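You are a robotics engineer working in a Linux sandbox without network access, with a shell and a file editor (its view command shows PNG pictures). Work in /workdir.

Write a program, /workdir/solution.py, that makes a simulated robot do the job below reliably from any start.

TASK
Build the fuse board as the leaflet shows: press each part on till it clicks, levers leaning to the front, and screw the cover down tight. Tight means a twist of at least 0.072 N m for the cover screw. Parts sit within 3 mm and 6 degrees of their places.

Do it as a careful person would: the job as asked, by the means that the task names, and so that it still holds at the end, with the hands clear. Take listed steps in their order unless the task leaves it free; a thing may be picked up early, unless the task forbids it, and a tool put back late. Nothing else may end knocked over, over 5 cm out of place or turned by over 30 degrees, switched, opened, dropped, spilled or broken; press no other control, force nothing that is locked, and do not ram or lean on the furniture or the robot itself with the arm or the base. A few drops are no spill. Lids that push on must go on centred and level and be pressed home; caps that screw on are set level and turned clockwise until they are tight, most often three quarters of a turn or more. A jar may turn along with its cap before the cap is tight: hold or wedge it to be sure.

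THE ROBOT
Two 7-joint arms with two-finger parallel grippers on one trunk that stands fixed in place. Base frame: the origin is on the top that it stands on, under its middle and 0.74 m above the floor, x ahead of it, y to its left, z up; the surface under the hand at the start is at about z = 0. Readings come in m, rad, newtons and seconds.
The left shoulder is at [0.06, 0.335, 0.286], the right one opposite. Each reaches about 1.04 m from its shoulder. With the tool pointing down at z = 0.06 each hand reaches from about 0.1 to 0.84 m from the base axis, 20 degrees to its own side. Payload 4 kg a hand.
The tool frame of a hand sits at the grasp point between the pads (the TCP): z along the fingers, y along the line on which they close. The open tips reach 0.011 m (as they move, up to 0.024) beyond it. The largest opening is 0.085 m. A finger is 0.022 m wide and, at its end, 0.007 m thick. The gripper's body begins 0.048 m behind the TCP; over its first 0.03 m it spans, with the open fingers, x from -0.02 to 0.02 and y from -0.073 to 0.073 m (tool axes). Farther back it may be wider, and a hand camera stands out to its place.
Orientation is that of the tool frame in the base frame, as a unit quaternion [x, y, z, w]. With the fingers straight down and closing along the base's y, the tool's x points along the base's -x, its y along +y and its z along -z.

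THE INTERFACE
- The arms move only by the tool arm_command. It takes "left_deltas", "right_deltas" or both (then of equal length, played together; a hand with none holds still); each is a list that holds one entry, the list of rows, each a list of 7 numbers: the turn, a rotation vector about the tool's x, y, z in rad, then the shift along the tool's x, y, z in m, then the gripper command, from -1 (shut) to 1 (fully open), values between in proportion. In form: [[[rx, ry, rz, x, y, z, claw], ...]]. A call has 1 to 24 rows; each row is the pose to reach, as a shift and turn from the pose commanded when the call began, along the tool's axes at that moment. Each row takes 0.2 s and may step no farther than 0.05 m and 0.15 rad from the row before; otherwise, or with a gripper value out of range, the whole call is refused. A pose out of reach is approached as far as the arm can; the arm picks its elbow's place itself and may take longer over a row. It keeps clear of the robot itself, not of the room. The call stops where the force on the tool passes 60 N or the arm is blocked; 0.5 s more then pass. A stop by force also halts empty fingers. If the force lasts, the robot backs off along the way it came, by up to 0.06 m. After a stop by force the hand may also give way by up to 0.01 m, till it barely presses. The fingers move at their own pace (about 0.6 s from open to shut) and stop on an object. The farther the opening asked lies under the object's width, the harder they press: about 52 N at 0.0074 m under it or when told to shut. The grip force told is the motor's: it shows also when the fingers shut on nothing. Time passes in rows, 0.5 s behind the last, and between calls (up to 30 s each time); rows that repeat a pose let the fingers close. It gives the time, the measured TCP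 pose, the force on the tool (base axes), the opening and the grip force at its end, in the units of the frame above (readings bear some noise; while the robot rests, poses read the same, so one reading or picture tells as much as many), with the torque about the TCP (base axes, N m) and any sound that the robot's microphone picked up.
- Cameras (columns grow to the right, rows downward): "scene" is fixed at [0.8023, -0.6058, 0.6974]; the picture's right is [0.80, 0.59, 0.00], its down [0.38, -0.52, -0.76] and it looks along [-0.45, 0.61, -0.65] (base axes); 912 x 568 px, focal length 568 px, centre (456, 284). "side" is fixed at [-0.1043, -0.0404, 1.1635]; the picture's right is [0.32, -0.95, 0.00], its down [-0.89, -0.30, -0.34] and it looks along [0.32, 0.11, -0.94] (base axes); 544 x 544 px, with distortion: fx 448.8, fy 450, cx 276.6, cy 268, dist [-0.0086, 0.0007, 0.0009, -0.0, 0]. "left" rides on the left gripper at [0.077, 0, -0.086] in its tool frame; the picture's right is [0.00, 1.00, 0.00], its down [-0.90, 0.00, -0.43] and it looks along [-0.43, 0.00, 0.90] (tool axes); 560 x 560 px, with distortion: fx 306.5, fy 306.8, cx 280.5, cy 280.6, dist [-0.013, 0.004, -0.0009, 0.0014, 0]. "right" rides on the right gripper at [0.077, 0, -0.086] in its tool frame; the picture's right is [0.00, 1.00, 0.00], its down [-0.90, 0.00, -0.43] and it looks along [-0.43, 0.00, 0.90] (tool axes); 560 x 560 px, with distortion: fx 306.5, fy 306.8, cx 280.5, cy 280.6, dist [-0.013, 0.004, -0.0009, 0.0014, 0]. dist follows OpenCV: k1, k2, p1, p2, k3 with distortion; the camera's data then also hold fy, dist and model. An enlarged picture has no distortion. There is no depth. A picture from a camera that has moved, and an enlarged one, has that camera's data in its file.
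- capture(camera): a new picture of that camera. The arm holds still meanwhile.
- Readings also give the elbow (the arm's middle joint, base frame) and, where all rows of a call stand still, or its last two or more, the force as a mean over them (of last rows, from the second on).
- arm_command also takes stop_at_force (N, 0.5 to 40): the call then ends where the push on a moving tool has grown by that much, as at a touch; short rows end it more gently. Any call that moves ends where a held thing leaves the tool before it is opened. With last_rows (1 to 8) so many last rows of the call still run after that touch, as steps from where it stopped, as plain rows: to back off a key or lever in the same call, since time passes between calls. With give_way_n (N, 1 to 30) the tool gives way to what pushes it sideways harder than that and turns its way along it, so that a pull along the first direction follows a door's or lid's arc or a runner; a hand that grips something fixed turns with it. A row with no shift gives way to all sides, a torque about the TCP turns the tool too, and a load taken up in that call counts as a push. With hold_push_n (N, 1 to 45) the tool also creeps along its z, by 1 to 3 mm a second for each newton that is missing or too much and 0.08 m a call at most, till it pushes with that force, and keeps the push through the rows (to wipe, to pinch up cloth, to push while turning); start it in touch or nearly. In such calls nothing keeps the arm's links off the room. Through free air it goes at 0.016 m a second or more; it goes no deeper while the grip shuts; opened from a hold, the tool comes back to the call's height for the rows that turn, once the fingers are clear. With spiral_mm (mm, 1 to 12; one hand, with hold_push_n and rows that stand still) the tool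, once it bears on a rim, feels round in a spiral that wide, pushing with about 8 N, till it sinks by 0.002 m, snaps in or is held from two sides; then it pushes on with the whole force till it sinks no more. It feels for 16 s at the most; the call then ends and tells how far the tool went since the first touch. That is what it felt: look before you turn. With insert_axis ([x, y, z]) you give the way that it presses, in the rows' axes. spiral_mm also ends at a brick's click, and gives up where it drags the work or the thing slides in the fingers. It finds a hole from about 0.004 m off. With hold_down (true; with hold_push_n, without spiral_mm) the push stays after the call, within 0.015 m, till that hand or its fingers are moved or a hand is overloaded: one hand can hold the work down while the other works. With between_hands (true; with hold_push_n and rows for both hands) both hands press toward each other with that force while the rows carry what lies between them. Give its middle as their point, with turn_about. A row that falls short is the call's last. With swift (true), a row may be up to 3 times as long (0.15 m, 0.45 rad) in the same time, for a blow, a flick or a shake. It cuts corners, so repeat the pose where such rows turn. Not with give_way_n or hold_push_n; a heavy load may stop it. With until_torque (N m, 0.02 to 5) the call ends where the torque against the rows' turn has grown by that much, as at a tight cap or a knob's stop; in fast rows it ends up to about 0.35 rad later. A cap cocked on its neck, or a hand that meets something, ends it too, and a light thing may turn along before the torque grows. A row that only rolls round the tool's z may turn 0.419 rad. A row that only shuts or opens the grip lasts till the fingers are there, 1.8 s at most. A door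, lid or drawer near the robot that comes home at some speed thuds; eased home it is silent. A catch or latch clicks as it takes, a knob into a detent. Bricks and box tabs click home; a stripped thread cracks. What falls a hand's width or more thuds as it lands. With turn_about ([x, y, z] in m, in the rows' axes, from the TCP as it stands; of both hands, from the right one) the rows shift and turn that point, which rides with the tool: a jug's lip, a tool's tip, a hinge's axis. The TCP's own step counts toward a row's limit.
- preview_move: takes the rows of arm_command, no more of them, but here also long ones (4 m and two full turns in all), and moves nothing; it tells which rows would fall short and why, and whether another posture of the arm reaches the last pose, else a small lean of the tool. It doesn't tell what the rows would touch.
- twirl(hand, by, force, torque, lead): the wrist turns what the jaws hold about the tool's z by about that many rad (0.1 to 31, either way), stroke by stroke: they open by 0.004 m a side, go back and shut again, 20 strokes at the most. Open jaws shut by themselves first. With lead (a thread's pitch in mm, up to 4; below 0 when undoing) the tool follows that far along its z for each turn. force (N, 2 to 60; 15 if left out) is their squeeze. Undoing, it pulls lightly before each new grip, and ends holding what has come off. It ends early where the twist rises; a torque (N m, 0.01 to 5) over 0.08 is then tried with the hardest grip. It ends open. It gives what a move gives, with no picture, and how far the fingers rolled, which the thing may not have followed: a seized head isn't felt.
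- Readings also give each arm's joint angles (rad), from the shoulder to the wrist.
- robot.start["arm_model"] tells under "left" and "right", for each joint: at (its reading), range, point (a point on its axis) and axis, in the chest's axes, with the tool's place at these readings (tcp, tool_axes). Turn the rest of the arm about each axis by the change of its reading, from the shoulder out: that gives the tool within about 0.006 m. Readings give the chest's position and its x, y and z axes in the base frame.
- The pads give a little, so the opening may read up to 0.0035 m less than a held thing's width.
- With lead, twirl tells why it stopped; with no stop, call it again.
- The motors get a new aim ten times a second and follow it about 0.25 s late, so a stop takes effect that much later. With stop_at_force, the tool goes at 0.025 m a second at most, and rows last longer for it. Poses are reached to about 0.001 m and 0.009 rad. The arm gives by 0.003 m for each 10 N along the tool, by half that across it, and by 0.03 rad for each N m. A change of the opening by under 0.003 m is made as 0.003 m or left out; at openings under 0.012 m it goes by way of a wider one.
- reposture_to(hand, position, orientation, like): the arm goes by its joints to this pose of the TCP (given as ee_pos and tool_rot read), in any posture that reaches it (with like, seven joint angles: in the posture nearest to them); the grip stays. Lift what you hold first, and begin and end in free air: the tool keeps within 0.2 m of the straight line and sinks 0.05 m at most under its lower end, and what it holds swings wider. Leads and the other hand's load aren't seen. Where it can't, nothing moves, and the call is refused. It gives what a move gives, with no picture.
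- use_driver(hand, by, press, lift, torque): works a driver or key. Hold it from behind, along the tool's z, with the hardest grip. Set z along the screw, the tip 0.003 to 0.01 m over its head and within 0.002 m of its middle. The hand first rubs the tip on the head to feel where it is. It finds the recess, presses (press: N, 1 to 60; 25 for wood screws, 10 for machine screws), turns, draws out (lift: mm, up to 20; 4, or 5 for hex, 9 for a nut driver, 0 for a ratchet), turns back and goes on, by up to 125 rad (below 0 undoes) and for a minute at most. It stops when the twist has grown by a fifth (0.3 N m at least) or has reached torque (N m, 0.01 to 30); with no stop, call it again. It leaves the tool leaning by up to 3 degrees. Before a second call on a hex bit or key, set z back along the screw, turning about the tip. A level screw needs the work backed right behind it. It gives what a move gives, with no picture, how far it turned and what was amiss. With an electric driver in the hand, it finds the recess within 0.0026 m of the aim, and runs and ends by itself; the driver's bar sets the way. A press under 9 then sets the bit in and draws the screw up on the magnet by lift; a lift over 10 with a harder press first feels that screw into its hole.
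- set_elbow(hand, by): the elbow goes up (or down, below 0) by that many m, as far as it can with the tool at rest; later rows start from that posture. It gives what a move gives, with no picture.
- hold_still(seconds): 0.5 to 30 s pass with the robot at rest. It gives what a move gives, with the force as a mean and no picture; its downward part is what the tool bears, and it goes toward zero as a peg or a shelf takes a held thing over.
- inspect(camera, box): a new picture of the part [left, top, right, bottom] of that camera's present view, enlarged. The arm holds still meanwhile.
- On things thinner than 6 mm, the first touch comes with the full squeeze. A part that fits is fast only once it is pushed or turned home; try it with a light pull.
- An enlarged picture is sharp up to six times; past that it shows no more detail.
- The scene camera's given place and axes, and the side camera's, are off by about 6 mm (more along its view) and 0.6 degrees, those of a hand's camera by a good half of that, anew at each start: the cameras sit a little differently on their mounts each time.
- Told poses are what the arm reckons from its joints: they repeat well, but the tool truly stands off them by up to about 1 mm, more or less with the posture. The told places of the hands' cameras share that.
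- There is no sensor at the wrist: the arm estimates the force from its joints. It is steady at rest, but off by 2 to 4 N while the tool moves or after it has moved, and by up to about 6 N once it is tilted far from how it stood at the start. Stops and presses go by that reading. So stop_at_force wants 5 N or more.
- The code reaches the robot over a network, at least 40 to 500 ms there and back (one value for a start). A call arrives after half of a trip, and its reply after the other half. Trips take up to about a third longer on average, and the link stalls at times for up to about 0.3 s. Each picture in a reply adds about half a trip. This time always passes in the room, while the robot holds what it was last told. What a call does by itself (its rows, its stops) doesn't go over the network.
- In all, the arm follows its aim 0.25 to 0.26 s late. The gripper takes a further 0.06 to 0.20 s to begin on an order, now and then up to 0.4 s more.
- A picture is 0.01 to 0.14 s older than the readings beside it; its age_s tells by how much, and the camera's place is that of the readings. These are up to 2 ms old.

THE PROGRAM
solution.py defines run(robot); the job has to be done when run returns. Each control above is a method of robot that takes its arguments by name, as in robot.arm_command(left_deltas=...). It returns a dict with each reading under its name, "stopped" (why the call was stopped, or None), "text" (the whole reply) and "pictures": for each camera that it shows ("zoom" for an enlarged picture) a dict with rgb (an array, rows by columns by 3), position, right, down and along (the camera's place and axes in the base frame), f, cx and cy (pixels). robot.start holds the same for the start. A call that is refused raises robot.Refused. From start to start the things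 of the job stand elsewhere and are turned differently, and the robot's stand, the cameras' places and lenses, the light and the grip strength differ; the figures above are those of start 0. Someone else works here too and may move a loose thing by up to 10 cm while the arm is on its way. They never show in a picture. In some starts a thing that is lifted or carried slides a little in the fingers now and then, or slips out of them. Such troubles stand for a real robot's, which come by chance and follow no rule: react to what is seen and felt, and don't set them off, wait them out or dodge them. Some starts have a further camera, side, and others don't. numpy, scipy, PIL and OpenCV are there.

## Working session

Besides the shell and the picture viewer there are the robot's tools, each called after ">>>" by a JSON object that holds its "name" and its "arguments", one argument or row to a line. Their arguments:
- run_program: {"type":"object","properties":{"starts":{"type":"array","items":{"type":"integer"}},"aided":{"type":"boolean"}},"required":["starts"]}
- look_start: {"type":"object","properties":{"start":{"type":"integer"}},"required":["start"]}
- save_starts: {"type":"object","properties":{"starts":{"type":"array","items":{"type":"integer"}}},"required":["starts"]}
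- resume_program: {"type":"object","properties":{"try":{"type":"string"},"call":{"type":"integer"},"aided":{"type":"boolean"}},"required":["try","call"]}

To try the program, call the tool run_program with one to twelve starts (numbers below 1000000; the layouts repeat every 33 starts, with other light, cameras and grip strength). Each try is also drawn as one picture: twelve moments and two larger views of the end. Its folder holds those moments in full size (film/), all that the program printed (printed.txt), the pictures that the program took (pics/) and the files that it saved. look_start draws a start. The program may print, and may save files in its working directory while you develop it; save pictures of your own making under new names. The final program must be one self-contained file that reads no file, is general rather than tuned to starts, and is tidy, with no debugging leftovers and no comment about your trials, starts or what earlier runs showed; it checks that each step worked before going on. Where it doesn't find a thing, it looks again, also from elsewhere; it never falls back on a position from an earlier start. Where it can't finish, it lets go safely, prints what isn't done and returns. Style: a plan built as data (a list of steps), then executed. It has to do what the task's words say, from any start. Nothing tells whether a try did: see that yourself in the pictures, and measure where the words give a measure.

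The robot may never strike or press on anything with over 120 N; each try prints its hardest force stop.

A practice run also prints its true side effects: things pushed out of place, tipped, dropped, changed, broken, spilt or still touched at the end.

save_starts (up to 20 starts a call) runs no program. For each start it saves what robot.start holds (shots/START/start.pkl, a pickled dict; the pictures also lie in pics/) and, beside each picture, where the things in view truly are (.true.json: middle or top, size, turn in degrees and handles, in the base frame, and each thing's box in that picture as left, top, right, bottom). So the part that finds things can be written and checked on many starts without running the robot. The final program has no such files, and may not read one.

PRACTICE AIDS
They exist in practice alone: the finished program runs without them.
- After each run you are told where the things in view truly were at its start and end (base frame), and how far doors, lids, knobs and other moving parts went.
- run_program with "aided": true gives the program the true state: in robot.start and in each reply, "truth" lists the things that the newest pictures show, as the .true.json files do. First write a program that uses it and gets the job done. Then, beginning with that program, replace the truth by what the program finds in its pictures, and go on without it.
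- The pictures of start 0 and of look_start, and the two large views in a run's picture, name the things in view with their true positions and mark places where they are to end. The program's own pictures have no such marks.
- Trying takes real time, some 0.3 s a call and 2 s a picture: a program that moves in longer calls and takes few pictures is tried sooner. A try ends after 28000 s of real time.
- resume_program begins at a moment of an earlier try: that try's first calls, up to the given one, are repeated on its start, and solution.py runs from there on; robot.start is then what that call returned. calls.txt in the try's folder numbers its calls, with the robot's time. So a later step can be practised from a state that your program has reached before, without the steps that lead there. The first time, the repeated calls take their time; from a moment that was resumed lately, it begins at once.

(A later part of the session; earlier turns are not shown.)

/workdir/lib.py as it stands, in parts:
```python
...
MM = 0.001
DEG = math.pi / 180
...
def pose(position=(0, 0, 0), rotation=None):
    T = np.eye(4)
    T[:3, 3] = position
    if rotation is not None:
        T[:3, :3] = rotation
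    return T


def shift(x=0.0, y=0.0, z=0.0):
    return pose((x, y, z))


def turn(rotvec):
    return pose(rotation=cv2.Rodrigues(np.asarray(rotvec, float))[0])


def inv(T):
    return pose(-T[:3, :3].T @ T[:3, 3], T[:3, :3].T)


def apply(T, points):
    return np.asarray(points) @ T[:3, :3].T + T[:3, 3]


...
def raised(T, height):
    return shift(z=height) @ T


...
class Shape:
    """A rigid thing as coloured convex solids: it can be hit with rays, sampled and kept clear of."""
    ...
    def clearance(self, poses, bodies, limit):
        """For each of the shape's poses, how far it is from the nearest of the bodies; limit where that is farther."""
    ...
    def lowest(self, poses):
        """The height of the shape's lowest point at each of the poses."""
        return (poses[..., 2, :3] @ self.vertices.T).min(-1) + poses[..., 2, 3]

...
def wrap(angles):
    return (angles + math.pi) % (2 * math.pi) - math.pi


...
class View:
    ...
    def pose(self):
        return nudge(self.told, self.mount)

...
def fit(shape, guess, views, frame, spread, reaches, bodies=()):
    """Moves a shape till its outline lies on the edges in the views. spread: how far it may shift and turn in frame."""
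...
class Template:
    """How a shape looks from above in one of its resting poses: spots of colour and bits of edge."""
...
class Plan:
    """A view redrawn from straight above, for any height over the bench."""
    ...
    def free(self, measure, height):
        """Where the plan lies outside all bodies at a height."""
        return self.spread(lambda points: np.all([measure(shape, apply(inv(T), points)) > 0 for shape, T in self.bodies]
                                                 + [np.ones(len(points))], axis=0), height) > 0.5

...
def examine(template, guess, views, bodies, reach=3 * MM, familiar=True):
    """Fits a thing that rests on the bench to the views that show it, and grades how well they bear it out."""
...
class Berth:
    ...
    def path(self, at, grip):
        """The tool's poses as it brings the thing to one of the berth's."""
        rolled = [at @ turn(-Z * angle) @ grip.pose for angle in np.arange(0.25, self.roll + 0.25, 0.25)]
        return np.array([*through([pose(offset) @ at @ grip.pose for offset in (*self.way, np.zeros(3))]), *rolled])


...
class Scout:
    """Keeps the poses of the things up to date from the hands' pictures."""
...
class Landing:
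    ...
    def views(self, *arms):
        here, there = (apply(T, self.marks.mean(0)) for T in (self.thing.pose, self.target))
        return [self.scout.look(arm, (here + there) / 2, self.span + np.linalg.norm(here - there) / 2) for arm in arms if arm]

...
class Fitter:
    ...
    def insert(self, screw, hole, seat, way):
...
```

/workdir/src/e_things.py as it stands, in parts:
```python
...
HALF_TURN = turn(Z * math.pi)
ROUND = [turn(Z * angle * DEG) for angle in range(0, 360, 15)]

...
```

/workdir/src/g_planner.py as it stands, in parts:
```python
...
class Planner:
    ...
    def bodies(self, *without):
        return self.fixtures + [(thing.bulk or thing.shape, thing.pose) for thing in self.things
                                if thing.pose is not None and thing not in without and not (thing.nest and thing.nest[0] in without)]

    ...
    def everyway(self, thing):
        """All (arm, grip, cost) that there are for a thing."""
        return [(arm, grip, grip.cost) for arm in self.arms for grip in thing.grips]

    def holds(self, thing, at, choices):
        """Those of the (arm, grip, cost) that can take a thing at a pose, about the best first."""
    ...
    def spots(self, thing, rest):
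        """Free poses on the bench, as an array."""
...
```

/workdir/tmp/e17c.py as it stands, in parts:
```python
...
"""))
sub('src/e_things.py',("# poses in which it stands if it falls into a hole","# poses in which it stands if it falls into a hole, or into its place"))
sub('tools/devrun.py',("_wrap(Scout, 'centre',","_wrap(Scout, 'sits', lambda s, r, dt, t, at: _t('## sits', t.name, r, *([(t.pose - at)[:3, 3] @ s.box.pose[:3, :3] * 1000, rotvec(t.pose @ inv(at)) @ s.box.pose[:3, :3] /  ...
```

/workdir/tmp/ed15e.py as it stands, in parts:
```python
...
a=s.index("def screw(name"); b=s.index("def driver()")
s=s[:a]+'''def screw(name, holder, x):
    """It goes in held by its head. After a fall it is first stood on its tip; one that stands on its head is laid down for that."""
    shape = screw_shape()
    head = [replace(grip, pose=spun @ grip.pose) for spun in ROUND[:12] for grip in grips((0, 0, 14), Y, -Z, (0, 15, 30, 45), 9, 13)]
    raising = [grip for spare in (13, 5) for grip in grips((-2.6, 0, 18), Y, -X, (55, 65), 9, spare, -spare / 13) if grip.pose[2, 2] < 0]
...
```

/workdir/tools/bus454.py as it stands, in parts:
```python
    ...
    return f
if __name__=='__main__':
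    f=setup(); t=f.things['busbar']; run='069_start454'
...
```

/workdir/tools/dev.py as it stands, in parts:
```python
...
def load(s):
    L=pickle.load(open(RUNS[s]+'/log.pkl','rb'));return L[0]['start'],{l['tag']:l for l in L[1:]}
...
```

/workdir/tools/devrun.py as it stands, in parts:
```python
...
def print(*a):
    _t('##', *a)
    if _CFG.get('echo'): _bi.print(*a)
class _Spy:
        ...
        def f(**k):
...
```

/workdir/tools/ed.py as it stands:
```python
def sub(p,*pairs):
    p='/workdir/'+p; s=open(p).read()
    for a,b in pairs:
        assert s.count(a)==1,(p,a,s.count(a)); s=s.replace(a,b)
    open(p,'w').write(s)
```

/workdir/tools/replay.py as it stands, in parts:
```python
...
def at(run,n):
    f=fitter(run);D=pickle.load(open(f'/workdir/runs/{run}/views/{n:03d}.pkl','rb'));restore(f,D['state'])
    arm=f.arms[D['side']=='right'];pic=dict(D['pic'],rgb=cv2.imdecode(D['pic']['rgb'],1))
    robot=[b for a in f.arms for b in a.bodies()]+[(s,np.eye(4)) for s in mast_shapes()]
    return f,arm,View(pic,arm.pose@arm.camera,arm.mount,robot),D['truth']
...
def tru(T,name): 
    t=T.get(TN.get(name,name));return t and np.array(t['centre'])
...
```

```bash
cd /workdir && cat src/d_vision.py src/d_vision_search.py
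```

```text
# ---------------------------------------------------------------- pictures, and fitting shapes to them

EDGE_SLOPE = 0.04
SIZE_SPREAD = 0.4 * MM              # by how much a thing may be larger or smaller than its shape
MOUNT_SPREAD = np.array([2.5 * MM, 2.5 * MM, 4 * MM, 0.005, 0.005, 0.005])
ARM_SPREAD = np.array([0.4 * MM, 0.4 * MM, 0.4 * MM, 0.003, 0.003, 0.002])


def in_sight(eye, points, bodies):
    """Which points none of the bodies hides from eye."""
    seen = np.ones(len(points), bool)
    for shape, T in bodies:
        if seen.any():
            local = apply(inv(T), np.vstack([eye, points[seen]]))
            seen[seen] = (1 - shape.cast(local[0], local[1:])[0]) * np.linalg.norm(local[1:] - local[0], axis=1) < 1.5 * MM
    return seen


class View:
    """A picture from a hand's camera. The camera's mount is shared, so that a better one corrects old views too."""

    def __init__(self, picture, told, mount, robot=()):
        self.picture, self.told, self.mount, self.robot = picture, told, mount, robot
        self.focal = np.array([picture["f"], picture.get("fy", picture["f"])])
        self.centre = np.array([picture["cx"], picture["cy"]]) - 0.5
        self.size = np.array(picture["rgb"].shape[1::-1])

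    @cached_property
    def shade(self):
        return np.log(cv2.GaussianBlur(self.picture["rgb"].astype(np.float32), (0, 0), 0.7) + 12)

    @property
    def pose(self):
        return nudge(self.told, self.mount)

    @cached_property
    def tints(self):
        return tints(self)

    def project(self, points):
        local = apply(inv(self.pose), points)
        flat = np.clip(local[..., :2] / np.maximum(local[..., 2:], 1e-3), -1.6, 1.6)
        k1, k2, p1, p2, _ = self.picture.get("dist", np.zeros(5))
        square = (flat ** 2).sum(-1, keepdims=True)
        flat = flat * (1 + k1 * square + k2 * square ** 2 + 2 * (flat @ (p2, p1))[..., None]) + square * (p2, p1)
        return self.centre + self.focal * flat

    def grain(self, point):
        """The width of a pixel at a point."""
        return np.linalg.norm(point - self.told[:3, 3]) / self.focal[0]

    def shows(self, points, bodies=()):
        """Which points are in the picture and hidden neither by the robot nor by the given bodies."""
        uv = self.project(points)
        seen = ((uv > 3) & (uv < self.size - 4)).all(-1)
        seen[seen] = in_sight(self.pose[:3, 3], points[seen], (*self.robot, *bodies))
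        return seen

    @staticmethod
    def read(image, uv):
        uv = uv.astype(np.float32)
        return cv2.remap(image, uv[..., 0], uv[..., 1], cv2.INTER_LINEAR, borderMode=cv2.BORDER_REPLICATE)

    def edges(self, shape, T, reach, bodies):
        """For points on the shape's outline: how a motion moves them across it, and the edges that lie within reach."""
        grain = self.grain(apply(T, shape.middle))
        points, along, weight = shape.outline(apply(inv(T), self.pose[:3, 3]), max(5 * grain, shape.radius / 40))
        points, along = apply(T, points), along @ T[:3, :3].T
        seen = self.shows(points, bodies)
        if seen.sum() < 8:
            return None
        points, along = points[seen], along[seen]
        uv = self.project(points)
        motion = (self.project(points[:, None] + 1e-4 * np.eye(3)) - uv[:, None]) / 1e-4
        tangent = unit(np.einsum("ij,ijk->ik", along, motion))
        normal = tangent[:, ::-1] * (-1, 1)
        ticks = np.arange(-(far := math.ceil(max(reach / grain, 1.5) + 1)), far + 0.1, 0.5)
        across = uv[:, None] + ticks[:, None] * normal[:, None]
        profile = sum(self.read(self.shade, across + k * tangent[:, None]) for k in (-1.5, 0, 1.5)) / 3
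        slope = np.linalg.norm(profile[:, 2:] - profile[:, :-2], axis=2)
        before, here, after = slope[:, :-2], slope[:, 1:-1], slope[:, 2:]
        peak = (here > before) & (here >= after)
        places = ticks[2:-2] + np.where(peak, 0.25 * (before - after) / np.minimum(before - 2 * here + after, -1e-9), 0)
        strengths = peak * here ** 2 / (here ** 2 + EDGE_SLOPE ** 2)
        return points, np.einsum("ijk,ik->ij", motion, normal), places, strengths, weight[seen], np.full(len(uv), grain)


@dataclass
class Fit:
    pose: np.ndarray
    support: float = 0.0            # the share of the outline that has an edge under it
    doubt: np.ndarray = None        # the covariance of the shift and turn in the frame of the fit


def fit(shape, guess, views, frame, spread, reaches, bodies=()):
    """Moves a shape till its outline lies on the edges in the views. spread: how far it may shift and turn in frame."""
    move, result = np.zeros(6), Fit(guess, 0.0, np.diag(np.square(spread)))
    for reach in reaches:
        found = [e for view in views if (e := view.edges(shape, result.pose, reach, bodies))]
        if not found:
            return Fit(result.pose, 0.0, result.doubt)
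        width = max(e[2].shape[1] for e in found)
        points, across, weight, grain = (np.concatenate([e[i] for e in found]) for i in (0, 1, 4, 5))
        places, strengths = (np.vstack([np.pad(e[i], ((0, 0), (0, width - e[i].shape[1]))) for e in found]) for i in (2, 3))
        swell = (across * (points - apply(result.pose, shape.middle))).sum(1) * SIZE_SPREAD / shape.radius
        moved = nudge(frame, move * spread)
        across = across @ moved[:3, :3]
        J = np.column_stack([np.hstack([across, np.cross(apply(inv(moved), points), across)]) * spread, swell])
        step = np.zeros(7)
        for share in (0.6, 0.5, 0.4, 0.3, 0.25, 0.2, 0.15, 0.1, 0.1):
            blur = np.maximum(share * reach / grain, 0.7)
            misses = places - (J @ step)[:, None]
            pulls = strengths * np.exp(-0.5 * (misses / blur[:, None]) ** 2)
            scale = 0.25 * weight / (pulls.sum(1) + 0.15) / blur ** 2
            stiffness = J.T @ (J * (scale * pulls.sum(1))[:, None]) + np.eye(7)
            step += np.linalg.solve(stiffness, J.T @ (scale * (pulls * misses).sum(1)) - np.append(move, 0) - step)
        move += step[:6]
        tolerance = np.maximum(0.8, 0.3 * MM / grain)[:, None]
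        result = Fit(nudge(frame, move * spread) @ inv(frame) @ guess,
                     np.average((strengths * np.exp(-0.5 * (misses / tolerance) ** 2)).max(1), weights=weight),
                     np.linalg.inv(stiffness)[:6, :6] * np.outer(spread, spread))
    return result


def best_fit(shape, guess, views, frame, spread, starts, bodies):
    """The best of several fits, each of which starts a step (shift and turn in frame) away from the guess."""
    frames = [nudge(frame, step) for step in starts]
    fits = [fit(shape, moved @ inv(frame) @ guess, views, moved, spread, (3 * MM, 1.5 * MM, MM), bodies) for moved in frames]
    return max(fits, key=lambda seen: seen.support - np.dot(gap(guess @ pose(shape.middle), seen.pose @ pose(shape.middle)), (4, 0.1)))


def steps(x=(0,), y=(0,), z=(0,), pitch=(0,)):
    """All combinations of shifts in mm and of turns about y in degrees."""
    return grid(x, y, z, [0], pitch, [0]) * np.repeat([MM, DEG], 3)


def calibrate(box, sightings, mounts):
    """The place of the box and the cameras' mounts that agree best with all its sightings; mounts are changed in place."""
    def place(x):
        return box @ shift(x[0], x[1]) @ turn(Z * x[2])

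    def misses(x):
        guessed = dict(zip(mounts, x[3:].reshape(-1, 6)))
        rows = [(x[3:].reshape(-1, 6) / MOUNT_SPREAD).ravel()]
        for side, told, seen, doubt in sightings:
            error = inv(place(x)) @ nudge(told, guessed[side]) @ seen
            rows.append(np.linalg.solve(np.linalg.cholesky(doubt + np.diag(ARM_SPREAD ** 2)), [*error[:3, 3], *rotvec(error)]))
        return np.concatenate(rows)

    x = least_squares(misses, np.concatenate([np.zeros(3), *mounts.values()]), loss="soft_l1", f_scale=2, x_scale=1e-3).x
    for mount, better in zip(mounts.values(), x[3:].reshape(-1, 6)):
        mount[:] = better
    return place(x)


# ---------------------------------------------------------------- finding things on the bench

WOOD = np.array([0.17, -0.28])
HUES = {"blue": (-0.3, 0.52), "green": (-0.5, -0.46), "purple": (0.33, 0.55), "red": (0.75, -0.02), "orange": (0.56, -0.56),
        "yellow": (0.17, -0.95), "brass": (0.18, -0.7), "copper": (0.42, -0.48)}
SHADES = {"white": (0, 0, 0.2, 2), "paper": (0.03, -0.04, -0.3, 2), "grey": (0, 0, -0.15, 0.4), "steel": (0.03, -0.05, -0.1, 2),
          "dark": (0.02, -0.02, -2, -0.15), "black": (0.02, -0.02, -3, -0.05), "cream": (0.12, -0.28, 0.25, 2),
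          "timber": (0.19, -0.32, 0, 0.5), "glare": (0.02, -0.08, 0.5, 3), "metal": (0.04, -0.08, -3, 3)}
BENCH = np.array([[-0.2, -0.75], [1.2, 0.9]])
SMALL = 0.02                        # the radius under which a thing shows well only in enlarged pictures


def tints(view):
    """For each pixel its hue and its brightness, both against the wood around it. In shadow, all takes on more of the wood's hue."""
    def around(values, share):
        total, count = (cv2.GaussianBlur(weight * part, (0, 0), 7) + 0.02 * (weight * part).mean()
                        for weight, part in ((share + 1e-6, values), (share + 1e-6, 1)))
        return cv2.resize(total / count, light.shape[::-1])

    hue, light = view.shade[..., [0, 2]] - view.shade[..., 1:2], view.shade.mean(2)
    hues, lights, wood = hue[::4, ::4], light[::4, ::4], np.array([0.2, -0.33])
    for width in (0.09, 0.06, 0.04):
        lit = np.exp(-0.5 * ((hues - wood) ** 2).sum(2) / width ** 2) * (lights > 4)
        wood = (np.tensordot(lit, hues, 2) + 50 * wood) / (lit.sum() + 50)
    warmth = np.clip((hues - wood) @ WOOD / (WOOD @ WOOD), -0.1, 1.2)
    wooden = np.exp(-0.5 * ((hues - wood - warmth[..., None] * WOOD) ** 2).sum(2) / 0.04 ** 2) * (lights > 3.6)
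    return np.dstack([hue - wood + WOOD * (1 - around(warmth, wooden)[..., None]), light - around(lights, lit)]).astype(np.float32)


def likeness(tint, colour):
    """How much tints look like a colour, from 0 to 1."""
    if colour in HUES:
        hue = np.float32(HUES[colour])
        strength = np.clip(tint[..., :2] @ (hue / (hue @ hue)), 0.75, 2.5)
        miss = (tint[..., :2] - strength[..., None] * hue) / (0.14 * strength[..., None])
        return np.maximum(np.exp(-0.5 * (miss[..., 0] ** 2 + miss[..., 1] ** 2)), 0.5 * likeness(tint, "glare") if colour == "brass" else 0)
    red, blue, darkest, brightest = SHADES[colour]
    miss = ((tint[..., 0] - red) ** 2 + (tint[..., 1] - blue) ** 2) / 0.11 ** 2
    return np.exp(-0.5 * (miss + ((tint[..., 2] - np.clip(tint[..., 2], darkest, brightest)) / 0.13) ** 2))


def faded(tint, colour):
    """Where glare or shadow may have made a colour into these tints."""
    return tint[..., 2] > 0.1 if colour in HUES else np.linalg.norm(tint[..., :2] - WOOD / 2, axis=-1) < 0.25


class Template:
    """How a shape looks from above in one of its resting poses: spots of colour and bits of edge."""

    def __init__(self, shape, rest, badge):
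        self.shape, self.rest, self.badge, self.floor = shape, rest, badge, round(shape.lowest(rest), 3)
        self.cell = (1 if shape.radius < SMALL else 2.5 if shape.radius < 0.08 else 4 if shape.radius < 0.2 else 8) * MM
        corners = apply(rest, shape.vertices)
        self.reach = np.linalg.norm(corners[:, :2], axis=1).max()
        ticks = np.arange(-self.reach, self.reach, self.cell / 2)
        eye, targets = apply(inv(rest), Z), apply(inv(rest), grid(ticks, ticks, [0]))
        depth, face = shape.cast(eye, targets)
        self.spots = {}
        for colour in sorted(set(shape.colours[face]) & {*HUES, *SHADES}):
            mask = ((shape.colours[face] == colour) & (shape.planes[face, :3] @ rest[2, :3] > 0.4)).reshape(len(ticks), -1)
            inward = cv2.distanceTransform(mask.astype(np.uint8), cv2.DIST_L2, 3).ravel()
            if mask.any():
                core = np.random.default_rng(0).permutation(np.flatnonzero(inward >= min(2, np.quantile(inward[inward > 0], 0.95))))[:16]
                self.spots[colour] = eye + depth[core, None] * (targets[core] - eye)
        points, along, weight = shape.outline(eye, 2 * self.cell)
        along = along @ rest[:3, :3].T
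        weight = np.cumsum(weight * np.linalg.norm(along[:, :2], axis=1))
        picks = np.searchsorted(weight, np.linspace(0, weight[-1], 50)[1:-1])
        self.rim, self.slant = points[picks], np.arctan2(along[picks, 1], along[picks, 0])

    def tone(self, T, view, bodies, familiar):
        """For each colour, the likeness of the picture at its spots that show. A familiar thing may be in bad light."""
        found = {}
        for colour, spots in self.spots.items():
            seen = view.shows(spots := apply(T, spots), [(self.shape, T), *bodies])
            if seen.any():
                tint = view.read(view.tints, view.project(spots[seen])[None])[0]
                found[colour] = np.maximum(likeness(tint, colour), 0.4 * familiar * faded(tint, colour))
        return found

    def alone(self, T, view):
        """How well it stands out from plain ground all round it, from 0 to 1."""
        outline = cv2.convexHull(np.int32(np.round(view.project(apply(T, self.shape.vertices)))))
        away = cv2.distanceTransform(cv2.fillConvexPoly(np.ones(view.size[::-1], np.uint8), outline, 0), cv2.DIST_L2, 3)
        ground = view.tints[np.abs(away * view.grain(T[:3, 3]) - 3 * MM) < 1.5 * MM]
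        own = view.read(view.tints, view.project(apply(T, np.vstack([*self.spots.values()])))[None])[0]
        ground, own = (np.linalg.norm((tint - np.median(ground, axis=0)) / (0.08, 0.08, 0.4), axis=1) < 1 for tint in (ground, own))
        return ground.mean() ** 2 * (1 - own.mean())


class Plan:
    """A view redrawn from straight above, for any height over the bench."""

    def __init__(self, view, cell, middle, span, bodies):
        self.view, self.cell, self.bodies, self.layers, self.maps, self.floors = view, cell, bodies, {}, {}, {}
        self.corner, self.size = middle[:2] - span, np.full(2, 4 * math.ceil(span / cell / 2))
        blur = 0.3 * cell / view.grain(middle)
        self.tints, self.shade = (cv2.GaussianBlur(image, (0, 0), blur) for image in (view.tints, view.shade))

    def spread(self, function, height):
        """A smooth function of points, over the whole plan."""
        ticks = (np.arange(self.size[0] // 4) * 4 + 1.5) * self.cell
        values = function(grid(self.corner[0] + ticks, self.corner[1] + ticks, [height]))
        return cv2.resize(values.reshape(len(ticks), len(ticks), -1).astype(np.float32), None, fx=4, fy=4)

    def free(self, measure, height):
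        """Where the plan lies outside all bodies at a height."""
        return self.spread(lambda points: np.all([measure(shape, apply(inv(T), points)) > 0 for shape, T in self.bodies]
                                                 + [np.ones(len(points))], axis=0), height) > 0.5

    def vacant(self, floor):
        """Where a thing may lie at a height: on the open bench, or on top of something."""
        if floor not in self.floors:
            self.floors[floor] = self.free(Shape.beyond, 5 * MM) if floor < 2 * MM else \
                self.free(Shape.distance, floor + 4 * MM) & ~self.free(Shape.distance, floor - 1.5 * MM)
        return self.floors[floor]

    def layer(self, level):
        if level not in self.layers:
            uv, seen = (self.spread(function, level * self.cell) for function in (self.view.project, self.view.shows))
            shade = self.view.read(self.shade, uv)
            dx, dy = (cv2.Sobel(shade, -1, *order, scale=1 / 8) for order in ((0, 1), (1, 0)))
            xx, yy, xy = (cv2.transform(a * b, np.ones((1, 3))) for a, b in ((dx, dx), (dy, dy), (dx, dy)))
            total = xx + yy + 4 * EDGE_SLOPE ** 2
            self.layers[level] = self.view.read(self.tints, uv), (yy - xx) / total, -2 * xy / total, seen > 0.9
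        return self.layers[level]

    def evidence(self, level, feature, border):
        """A map, from 0 to 255, for a colour or for edges of one slant, given in eighths of a half turn."""
        if (key := (level, feature, border)) not in self.maps:
            tint, straight, skew, seen = self.layer(level)
            value = likeness(tint, feature) if isinstance(feature, str) else \
                straight * math.cos(feature * math.pi / 4) + skew * math.sin(feature * math.pi / 4)
            self.maps[key] = np.pad((255 * np.where(seen, value, 0.25)).astype(np.int16), border, constant_values=64)
        return self.maps[key]

    def search(self, template, count):
        """The likeliest poses of a template."""
        if not (vacant := self.vacant(template.floor)).any():
            return []
        border = 16 * math.ceil(template.reach / self.cell / 16 + 0.1)
        yaws = np.linspace(0, 2 * math.pi, 4 * math.ceil(template.reach / self.cell * 0.8), endpoint=False)

        def total(points, features, T):
            cells = np.round(apply(T, points) / self.cell).astype(int)
            added = np.zeros(self.size, np.int16)
            for (i, j, level), feature in zip(cells, features):
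                added += self.evidence(level, feature, border)[border + i:, border + j:][:self.size[0], :self.size[1]]
            return added * np.float32(1 / 255 / len(cells))

        scores = []
        for yaw in yaws:
            T = turn(Z * yaw) @ template.rest
            colour = sum(total(spots, itertools.repeat(colour), T) for colour, spots in template.spots.items())
            slants = np.round((template.slant + yaw) * 8 / math.pi).astype(int) % 8
            scores.append(colour / len(template.spots) + 1.5 * total(template.rim, slants, T))
        scores, poses, clear = np.array(scores) * vacant, [], max(3, int(0.3 * template.reach / self.cell))
        for _ in range(count):
            k, i, j = np.unravel_index(scores.argmax(), scores.shape)
            if scores[k, i, j] < 0.75:
                break
            poses.append(shift(*self.corner + self.cell * np.array([i, j])) @ turn(Z * yaws[k]) @ template.rest)
            scores[np.abs(wrap(yaws - yaws[k])) < 0.6, max(i - clear, 0):i + clear + 1, max(j - clear, 0):j + clear + 1] = 0
        return poses


@dataclass
class Sighting:
    grade: float
    pose: np.ndarray
    template: Template
    shown: float
    support: float = 0.0


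def examine(template, guess, views, bodies, reach=3 * MM, familiar=True):
    """Fits a thing that rests on the bench to the views that show it, and grades how well they bear it out."""
    middle = apply(guess, template.shape.middle)
    shown = [view.shows(apply(guess, template.rim[::3]), bodies).mean() for view in views]
    ranks = np.argsort([-share ** 2 / view.grain(middle) for share, view in zip(shown, views)])[:3]
    views = [views[i] for i in ranks if shown[i] > max(0.2, 0.6 * max(shown))]
    small = template.shape.radius < SMALL
    spread = np.array([reach, reach, reach * (small and len(views) > 1), 0, 0, reach / template.shape.radius])
    result = fit(template.shape, guess, views, pose(middle), spread, (reach, reach / 2), bodies)
    tones = [template.tone(result.pose, view, bodies, familiar) for view in views]
    means = {colour: np.concatenate(values).mean() + 0.03
             for colour in template.spots if (values := [each[colour] for each in tones if colour in each])}
    tone = math.prod(means.values()) ** (1 / len(means)) if means else 0.0
    if template.badge in template.spots:
        tone *= math.sqrt(means.get(template.badge, 0.6 if familiar else 0.1))
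    if small and views:
        tone *= template.alone(result.pose, views[0]) ** (1 / len(views)) * max(shown) ** 4
    resting = raised(result.pose, guess[2, 3] - result.pose[2, 3])
    return Sighting(result.support * math.sqrt(tone), resting, template, max(shown, default=0.0), result.support)
```

```bash
cd /workdir && cat tools/dev.py; cat src/a_geometry.py; cat > tools/sheet.py <<'EOF'
import sys; sys.path.insert(0,'tools')
from replay import *
run=sys.argv[1]; ims=[cv2.imdecode(pickle.load(open(f'/workdir/runs/{run}/views/{int(n):03d}.pkl','rb'))['pic']['rgb'],1)[:,:,::-1] for n in sys.argv[2:]]
ims=[cv2.resize(i,(560,560)) for i in ims]; ims+=[ims[0]*0]*(len(ims)%2)
cv2.imwrite('tmp/sheet.png',np.vstack([np.hstack(ims[i:i+2]) for i in range(0,len(ims),2)]))
EOF
python tools/sheet.py 072_start459 45 46 47 48
```

```text
import sys,os,pickle,json,glob,time
sys.path[:0]=['/workdir','/workdir/tools']
os.environ['OMP_NUM_THREADS']=os.environ['OPENBLAS_NUM_THREADS']='1'
os.system('python /workdir/tools/build.py')
from lib import *
from mont import mont
np.set_printoptions(precision=2,suppress=True,linewidth=180)
RUNS={int(d.split('start')[1]):d for d in glob.glob('/workdir/runs/01[78]_start*')}
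def load(s):
    L=pickle.load(open(RUNS[s]+'/log.pkl','rb'));return L[0]['start'],{l['tag']:l for l in L[1:]}
def truth(s):
    th={}
    ts=[t for f in glob.glob(f'/workdir/shots/{s}/pics/*.true.json') for t in json.load(open(f))['things']]
    if s in RUNS: ts+=[t for l in load(s)[1].values() for t in l['truth']]
    for t in ts:
        n=t['name']
        if n=='leaflet' and t['centre'][0]>0.8: continue
        if n=='cover screw': th.setdefault(n,{})[tuple(t['centre'])]=t
        else: th[n]=t
    return th
def draw(v,bodies,scale=1,crop=None,bodies2=()):
    im=cv2.resize(v.picture['rgb'][:,:,::-1].copy(),None,fx=scale,fy=scale,interpolation=cv2.INTER_CUBIC)
    for bs,col in ((bodies,(255,0,255)),(bodies2,(255,255,0))):
      for S,T in bs:
        P=S.outline(apply(inv(T),v.pose[:3,3]),max(0.0005,v.grain(apply(T,S.middle))*3/scale))[0]
        if not len(P): continue
        for u,w in (v.project(apply(T,P))+0.5)*scale-0.5:
            if abs(u)<5000 and abs(w)<5000: cv2.circle(im,(int(u*16),int(w*16)),8,col,-1,cv2.LINE_AA,4)
    if crop is not None:
        P,h=crop;u,w=((v.project(np.asarray(P))+0.5)*scale).astype(int);im=cv2.copyMakeBorder(im,h,h,h,h,0)
        u=int(np.clip(u,0,560*scale));w=int(np.clip(w,0,560*scale));im=im[w:w+2*h,u:u+2*h].copy()
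    return im
def xyz(T): return np.r_[T[:3,3]*1000,yaw_of(T)/DEG]
def truebox(s):
    c=np.mean(list(truth(s)['cover screw']),0);return shift(c[0],c[1])@turn(Z*(-90*DEG if s not in(16,22) else math.pi))@shift(.235,.09)
FING=Shape([block('',both(16),(k*42,k*75),(-90,12)) for k in(-1,1)]+[block('',both(37),both(37),(-100,-48))])
def views(s,tags=None):
    box,M=pickle.load(open('/workdir/tmp/CAL.pkl','rb'))[s];st,L=load(s)
    return box,{t:View(l['pic'],M[l['side']].copy(),[(FING,pose(l['p'],l['R']))]) for t,l in L.items() if tags is None or t in tags}
NAMES={'blank module':'dark','green breaker':'green','yellow breaker':'yellow','grey breaker':'grey','blue breaker':'blue','purple breaker':'purple','earth leakage trip':'black','surge module':'orange','main isolator':'red'}
"""Builds the fuse board.

The hands' cameras find the things by fitting their shapes to the pictures. A planner picks grips and routes that touch
nothing, and each part is guided to its place against the box. The job is the list of steps in make_plan; a step that
hits a snag is taken up again from how things then stand.
"""

import heapq
import itertools
import math
from contextlib import suppress
from copy import copy
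from dataclasses import dataclass, field, replace
from functools import cache, cached_property, partial

import cv2
import numpy as np
from scipy.optimize import least_squares
from scipy.spatial import ConvexHull
from scipy.spatial.transform import Rotation

MM = 0.001
DEG = math.pi / 180
X, Y, Z = np.eye(3)


# ---------------------------------------------------------------- poses (4 x 4 matrices)

def unit(v):
    v = np.asarray(v, float)
    return v / (np.linalg.norm(v, axis=-1, keepdims=True) + 1e-12)


def pose(position=(0, 0, 0), rotation=None):
    T = np.eye(4)
    T[:3, 3] = position
    if rotation is not None:
        T[:3, :3] = rotation
    return T


def shift(x=0.0, y=0.0, z=0.0):
    return pose((x, y, z))


def turn(rotvec):
    return pose(rotation=cv2.Rodrigues(np.asarray(rotvec, float))[0])


def inv(T):
    return pose(-T[:3, :3].T @ T[:3, 3], T[:3, :3].T)


def apply(T, points):
    return np.asarray(points) @ T[:3, :3].T + T[:3, 3]


def rotvec(T):
    return Rotation.from_matrix(T[:3, :3]).as_rotvec()


def nudge(T, step):
    """T shifted by step[:3] and turned by step[3:], along its own axes."""
    return T @ pose(step[:3]) @ turn(step[3:])


def gap(A, B):
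    """The distance and the angle between two poses."""
    D = inv(A) @ B
    return np.linalg.norm(D[:3, 3]), np.linalg.norm(rotvec(D))


def between(A, B, share):
    return pose(A[:3, 3] + share * (B[:3, 3] - A[:3, 3]), (A @ turn(share * rotvec(inv(A) @ B)))[:3, :3])


def line(A, B, step, twist=0.1):
    """Evenly spaced poses from A to B, without A."""
    count = max(1, math.ceil(max(np.divide(gap(A, B), (step, twist))) - 1e-6))
    return np.array([between(A, B, (i + 1) / count) for i in range(count)])


def raised(T, height):
    return shift(z=height) @ T


def yaw_of(T):
    return math.atan2(T[1, 0], T[0, 0])


def grid(*axes):
    return np.stack(np.meshgrid(*axes, indexing="ij"), -1).reshape(-1, len(axes))


# ---------------------------------------------------------------- shapes made of convex solids

def block(colour, xs, ys, zs):
    return colour, grid(xs, ys, zs) * MM


def hull(colour, *solids):
    return colour, np.vstack([points for _, points in solids])


def prism(colour, xs, profile):
    return colour, np.array([(x, y, z) for x in xs for y, z in profile]) * MM


def rod(colour, x, y, radii, zs, sides=16):
    """A round solid about z with one radius, or with one for each height."""
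    angles = (np.arange(sides) + 0.5) * 2 * math.pi / sides
    rings = zip(np.broadcast_to(radii, len(zs)), zs)
    return colour, np.array([(x + r * math.cos(a), y + r * math.sin(a), z) for r, z in rings for a in angles]) * MM


def both(half, middle=0.0):
    return middle - half, middle + half


class Shape:
    """A rigid thing as coloured convex solids: it can be hit with rays, sampled and kept clear of."""

    def __init__(self, solids):
        self.vertices = np.vstack([points for _, points in solids])
        planes, owners, edges, base = [], [], [], 0
        for index, (_, points) in enumerate(solids):
            shell = ConvexHull(points)
            _, first, face = np.unique(np.round(shell.equations, 5) + 0.0, axis=0, return_index=True, return_inverse=True)
            planes.append(shell.equations[first])
            owners += [index] * len(first)
            for a, (corners, neighbours) in enumerate(zip(shell.simplices, shell.neighbors)):
                edges += [np.delete(corners, k) + base for k, b in enumerate(neighbours) if face[a] < face[b]]
            base += len(points)
        self.planes, self.edges = np.vstack(planes), np.array(edges)
        self.owner = np.array(owners)
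        self.starts = np.searchsorted(self.owner, np.arange(len(solids)))
        self.colours = np.array([solids[i][0] for i in owners] + ["none"])
        self.low, self.high = self.vertices.min(0), self.vertices.max(0)
        self.middle = (self.low + self.high) / 2
        self.radius = np.linalg.norm(self.vertices - self.middle, axis=1).max()

    def distance(self, points):
        """A lower bound for how far each point is from the shape; below zero inside it."""
        heights = points.astype(np.float32) @ self.planes[:, :3].T.astype(np.float32) + self.planes[:, 3].astype(np.float32)
        return np.maximum.reduceat(heights, self.starts, axis=1).min(1)

    def beyond(self, points):
        """How far each point lies outside the shape's bounding box."""
        return (np.abs(points - self.middle) - (self.high - self.low) / 2).max(-1)

    @cached_property
    def envelope(self):
        """The shape with its hollows filled."""
        return Shape([("", self.vertices[ConvexHull(self.vertices).vertices])])

    @cached_property
    def skin(self):
        """The corners, and points along the edges."""
        a, b = self.vertices[self.edges].transpose(1, 0, 2)
        counts = np.sqrt(np.linalg.norm(b - a, axis=1) / MM).astype(int)
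        inner = [np.linspace(p, q, count + 1)[1:-1] for p, q, count in zip(a, b, counts) if count > 1]
        return np.vstack([self.vertices, *inner])

    def clearance(self, poses, bodies, limit):
        """For each of the shape's poses, how far it is from the nearest of the bodies; limit where that is farther."""
        gaps = np.full(len(poses), limit)
        for other, T in bodies:
            local = np.linalg.inv(T) @ poses
            near = np.flatnonzero(other.beyond(local[:, :3, :3] @ self.middle + local[:, :3, 3]) < self.radius + limit)
            if len(near):
                R, p = local[near, :3, :3], local[near, None, :3, 3]
                for shape, points in ((other, self.skin @ R.transpose(0, 2, 1) + p), (self, (other.vertices - p) @ R)):
                    if (close := shape.beyond(points) < limit).any():
                        np.minimum.at(gaps, near[close.nonzero()[0]], shape.distance(points[close]))
        return gaps

    def lowest(self, poses):
        """The height of the shape's lowest point at each of the poses."""
        return (poses[..., 2, :3] @ self.vertices.T).min(-1) + poses[..., 2, 3]

    def cast(self, eye, targets):
        """First hits of the rays from eye through targets: depth (1 at the target) and face (-1 for a miss)."""
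        depths, faces = np.full(len(targets), np.inf), np.full(len(targets), -1)
        near = np.linalg.norm(np.cross(unit(targets - eye), self.middle - eye), axis=1) < self.radius
        if near.any():
            rate = ((targets[near] - eye) @ self.planes[:, :3].T).astype(np.float32)
            rate[np.abs(rate) < 1e-9] = 1e-9
            t = -(self.planes[:, :3] @ eye + self.planes[:, 3]).astype(np.float32) / rate
            entries = np.where(rate < 0, t, -np.inf)
            enter = np.maximum.reduceat(entries, self.starts, axis=1)
            leave = np.minimum.reduceat(np.where(rate > 0, t, np.inf), self.starts, axis=1)
            enter[(enter > leave) | (enter < 0)] = np.inf
            depths[near] = enter.min(1)
            faces[near] = np.where(self.owner == enter.argmin(1)[:, None], entries, -np.inf).argmax(1)
        return depths, np.where(np.isfinite(depths), faces, -1)

    def edge_points(self, spacing):
        """Points along all edges, and the direction of the edge at each."""
        a, b = self.vertices[self.edges].transpose(1, 0, 2)
        length = np.linalg.norm(b - a, axis=1)
        count = np.where(length < 0.8 * MM, 0, np.ceil(length / spacing)).astype(int)
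        edge = np.repeat(np.arange(len(count)), count)
        share = (np.arange(len(edge)) - np.repeat(np.cumsum(count) - count, count) + 0.5) / count[edge]
        return a[edge] + share[:, None] * (b - a)[edge], unit(b - a)[edge], (length / np.maximum(count, 1))[edge] / spacing

    def outline(self, eye, spacing):
        """The edge points that show from eye, their directions, and how much of an edge each one stands for."""
        points, along, weight = self.edge_points(spacing)
        reach = np.linalg.norm(points - eye, axis=1)
        aside = unit(np.cross(points - eye, along)) * 0.1 * MM
        (near, one), (far, two) = self.cast(eye, points + aside), self.cast(eye, points - aside)
        seen = ((1 - np.maximum(near, far)) * reach < 0.5 * MM) & ((np.minimum(near, far) - 1) * reach < 3 * MM)
        bend = np.einsum("ij,ij->i", self.planes[one, :3], self.planes[two, :3])
        step = np.abs(np.minimum(near, 9) - np.minimum(far, 9)) * reach > 3 * MM
        seen &= step | (bend < 0.7) | (self.colours[one] != self.colours[two])
        return points[seen], along[seen], weight[seen]
```

View /workdir/tmp/sheet.png

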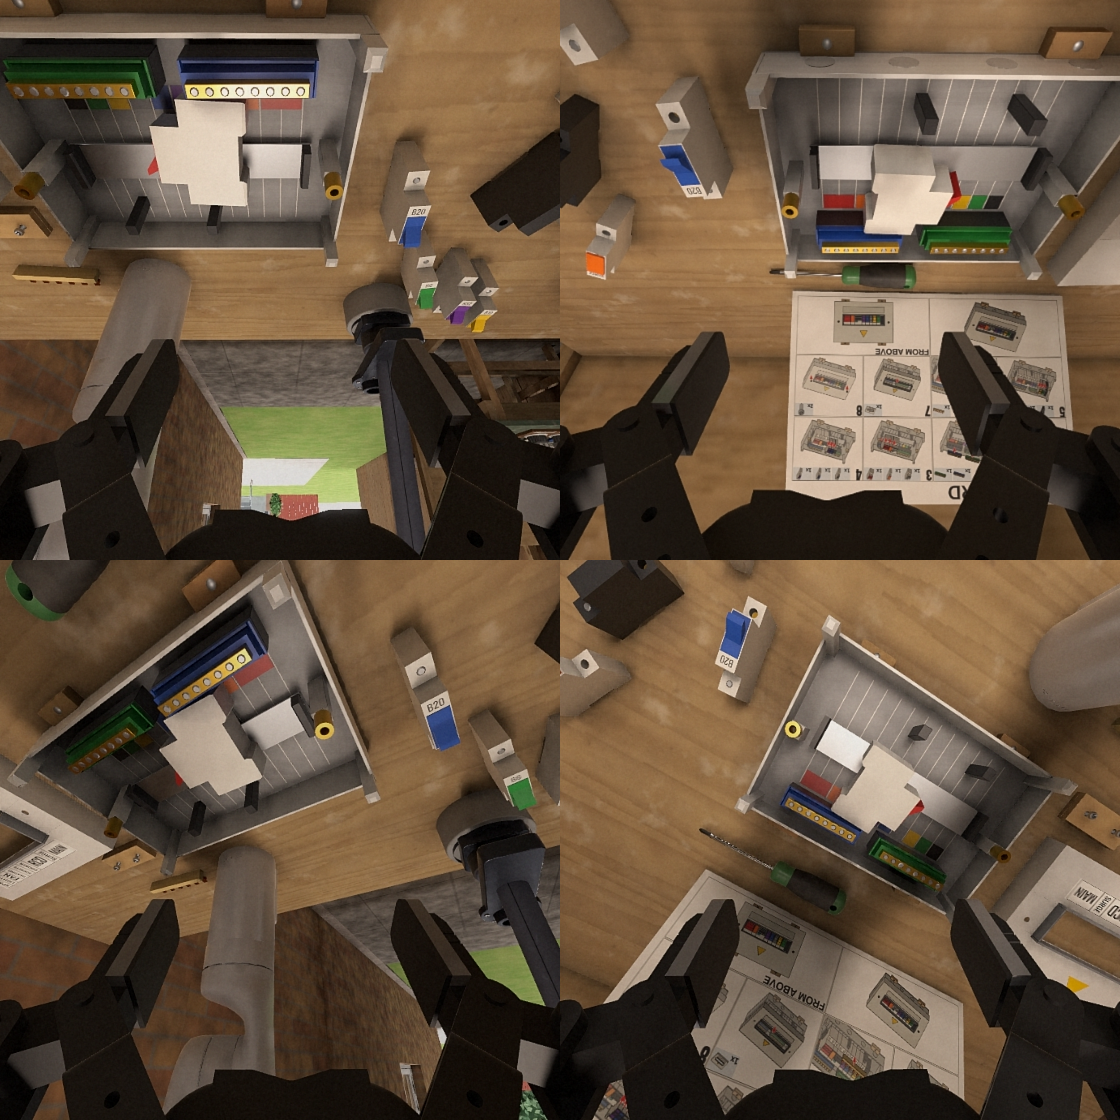

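```bash
cd /workdir && cp tmp/g_planner_drag.py src/g_planner.py && cp tmp/j_hands_drag.py src/j_hands.py && python - <<'EOF'
import sys; sys.path.insert(0,'tools')
from ed import sub
sub('src/e_things.py',("ROUND = [turn(Z * angle * DEG) for angle in range(0, 360, 15)]","ROUND = np.array([turn(Z * angle * DEG) for angle in range(0, 360, 15)])"))
EOF
cp -r src tmp/src_072d; cat > tools/rum.py <<'EOF'
import sys; sys.path.insert(0,'tools')
from replay import *
class Stack(Plan):
    def __init__(self, views, *a):
        super().__init__(views[0], *a)
        self.plans=[Plan(v,*a) for v in views]
    def evidence(self,*key):
        if key not in self.maps:
            self.maps[key]=sum(p.evidence(*key) for p in self.plans)//len(self.plans)
            for p in self.plans: p.maps.clear()
        return self.maps[key]
    def vacant(self,floor):
        if floor not in self.floors: self.floors[floor]=self.free(Shape.distance,floor+8*MM)
        return self.floors[floor]
    def search(self, template, count):
        vacant=self.vacant(template.floor)
        border = 16 * math.ceil(template.reach / self.cell / 16 + 0.1)
        yaws = np.linspace(0, 2 * math.pi, 4 * math.ceil(template.reach / self.cell * 0.8), endpoint=False)
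        def total(points, features, T):
            cells = np.round(apply(T, points) / self.cell).astype(int)
            added = np.zeros(self.size, np.int16)
            for (i, j, level), feature in zip(cells, features):
                added += self.evidence(level, feature, border)[border + i:, border + j:][:self.size[0], :self.size[1]]
            return added * np.float32(1 / 255 / len(cells))
        scores = []
        for yaw in yaws:
            T = turn(Z * yaw) @ template.rest
            colour = sum(total(spots, itertools.repeat(colour), T) for colour, spots in template.spots.items())
            slants = np.round((template.slant + yaw) * 8 / math.pi).astype(int) % 8
            scores.append(colour / len(template.spots) + 1.5 * total(template.rim, slants, T))
        scores, poses, clear = np.array(scores) * vacant, [], max(3, int(0.3 * template.reach / self.cell))
        for _ in range(count):
            k, i, j = np.unravel_index(scores.argmax(), scores.shape)
            poses.append((scores[k,i,j],shift(*self.corner + self.cell * np.array([i, j])) @ turn(Z * yaws[k]) @ template.rest))
            scores[np.abs(wrap(yaws - yaws[k])) < 0.6, max(i - clear, 0):i + clear + 1, max(j - clear, 0):j + clear + 1] = 0
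        return poses
def rummage(f,t,views,step=22.5,verbose=True):
    t0=time.process_time(); bodies=f.planner.bodies(t); shape=t.shape
    plan=Stack(views,3*MM,f.box.middle,0.16,bodies)
    ups=[turn(X*a*DEG) for a in np.arange(0,360,step)]+[turn(Y*a*DEG) for a in np.arange(0,360,step) if a%180]+[turn(X*math.pi/2)@turn(Z*a*DEG) for a in np.arange(0,360,step) if a%90]
    G=[]
    for up in ups:
        r=up@pose(-shape.middle); r=raised(r,-shape.lowest(r)); T=Template(shape,r,t.badge)
        if not T.spots: continue
        for h in np.arange(6,90,9)*MM:
            U=copy(T); U.rest=raised(r,h); U.floor=round(h,3)
            G+=[(s,p,T) for s,p in plan.search(U,2)]
    t1=time.process_time()
    c=shape.clearance(np.array([g[1] for g in G]),bodies,0.02)
    G=sorted((g for g,k in zip(G,c) if -8*MM<k<8*MM),key=lambda g:-g[0]); n=len(G)
    out=[]
    for rank,(s,p,T) in enumerate(G[:40]):
        r=fit(shape,p,views,pose(apply(p,shape.middle)),np.repeat([5*MM,.15],3),np.array([7,4,2,1.5])*MM,bodies)
        e=examine(T,r.pose,views,bodies)
        out.append((e.grade,r.support,rank,s,e.pose,shape.clearance(e.pose[None],bodies,.02)[0]))
    out.sort(key=lambda o:-o[0])
    if verbose:
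      print('%.1fs %.1fs'%(t1-t0,time.process_time()-t1),n)
      for g,s,rank,sc,p,c in out[:8]: print('  grade %.2f sup %.2f rank %d score %.2f'%(g,s,rank,sc),apply(inv(f.box.pose)@p,shape.middle)*1000,'up',p[2,:3],'clr %.1f'%(c*1000))
    return out
if __name__=='__main__':
    run=sys.argv[1]; views=[at(run,int(n))[2] for n in sys.argv[3:]]; f,_,_,T=at(run,int(sys.argv[-1])); t=f.things[sys.argv[2]]; t.pose=None
    print('truth',tru(T,t.name) is not None and apply(inv(f.box.pose),tru(T,t.name))*1000)
    out=rummage(f,t,views)
    t.pose=out[0][4]; print([(a.side,g.width,round(c,2)) for a,g,c in itertools.islice(f.planner.holds(t,t.pose,f.planner.everyway(t)),6)])
    rummage(f,f.things['grey breaker'],views)
EOF
python tools/rum.py 072_start459 isolator 45 46 47 48
```

```text
truth [11.59 11.26 32.  ]
10.8s 7.0s 462
  grade 0.74 sup 0.77 rank 2 score 1.39 [11.35 12.13 31.25] up [ 0.98 -0.18 -0.  ] clr -0.5
  grade 0.72 sup 0.77 rank 1 score 1.44 [11.36 12.14 31.28] up [ 0.98 -0.18 -0.  ] clr -0.5
  grade 0.72 sup 0.77 rank 0 score 1.71 [11.36 12.15 31.3 ] up [ 0.98 -0.18 -0.  ] clr -0.5
  grade 0.48 sup 0.53 rank 3 score 1.32 [12.95 14.39 35.41] up [ 1.   -0.08  0.01] clr -1.6
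  grade 0.41 sup 0.42 rank 4 score 1.28 [12.14 15.14 37.2 ] up [0.97 0.25 0.03] clr -3.5
  grade 0.37 sup 0.41 rank 8 score 1.16 [36.53 30.73 55.14] up [ 0.08  0.7  -0.71] clr -4.2
  grade 0.36 sup 0.36 rank 22 score 1.05 [39.79 39.37 66.77] up [ 0.03  0.7  -0.71] clr -6.5
  grade 0.33 sup 0.50 rank 17 score 1.08 [10.86 13.7  38.7 ] up [ 0.95 -0.29  0.11] clr -1.5
[('right', 50, np.float64(2.82)), ('right', 50, np.float64(2.82))]
10.4s 7.0s 384
  grade 0.35 sup 0.45 rank 36 score 1.10 [ -1.68 -41.59  87.59] up [-0.73 -0.04 -0.69] clr 7.1
  grade 0.32 sup 0.35 rank 34 score 1.10 [94.15 13.74 46.85] up [ 0.91 -0.01  0.41] clr -4.5
  grade 0.32 sup 0.37 rank 21 score 1.13 [68.48 55.3  77.83] up [-0.02 -0.94 -0.35] clr -7.4
  grade 0.31 sup 0.36 rank 4 score 1.17 [84.37 80.53 75.31] up [-0.02 -0.91 -0.41] clr -2.1
  grade 0.31 sup 0.39 rank 8 score 1.16 [81.19 83.1  56.64] up [ 0.03 -0.91 -0.41] clr -6.1
  grade 0.30 sup 0.29 rank 12 score 1.15 [ 77.1  -21.46  23.3 ] up [-1.    0.   -0.01] clr -8.7
  grade 0.30 sup 0.31 rank 10 score 1.16 [ 81.39 -12.94  43.37] up [1.   0.03 0.06] clr -3.1
  grade 0.30 sup 0.40 rank 17 score 1.14 [79.05 87.82 46.06] up [-0.01 -0.94 -0.34] clr -1.4
```

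```bash
cd /workdir && cat tmp/cfg.txt && diff -rq src tmp/src_072d; cat tools/ed.py; cat tools/build.py
```

```text
dict()
def sub(p,*pairs):
    p='/workdir/'+p; s=open(p).read()
    for a,b in pairs:
        assert s.count(a)==1,(p,a,s.count(a)); s=s.replace(a,b)
    open(p,'w').write(s)
import glob,sys
src=''.join(open(f).read() for f in sorted(glob.glob('/workdir/src/*.py')))
open('/workdir/lib.py','w').write(src)
if len(sys.argv)>1: open('/workdir/solution.py','w').write(src+''.join(open(f).read() for f in sys.argv[1:] if f!='final'))
```

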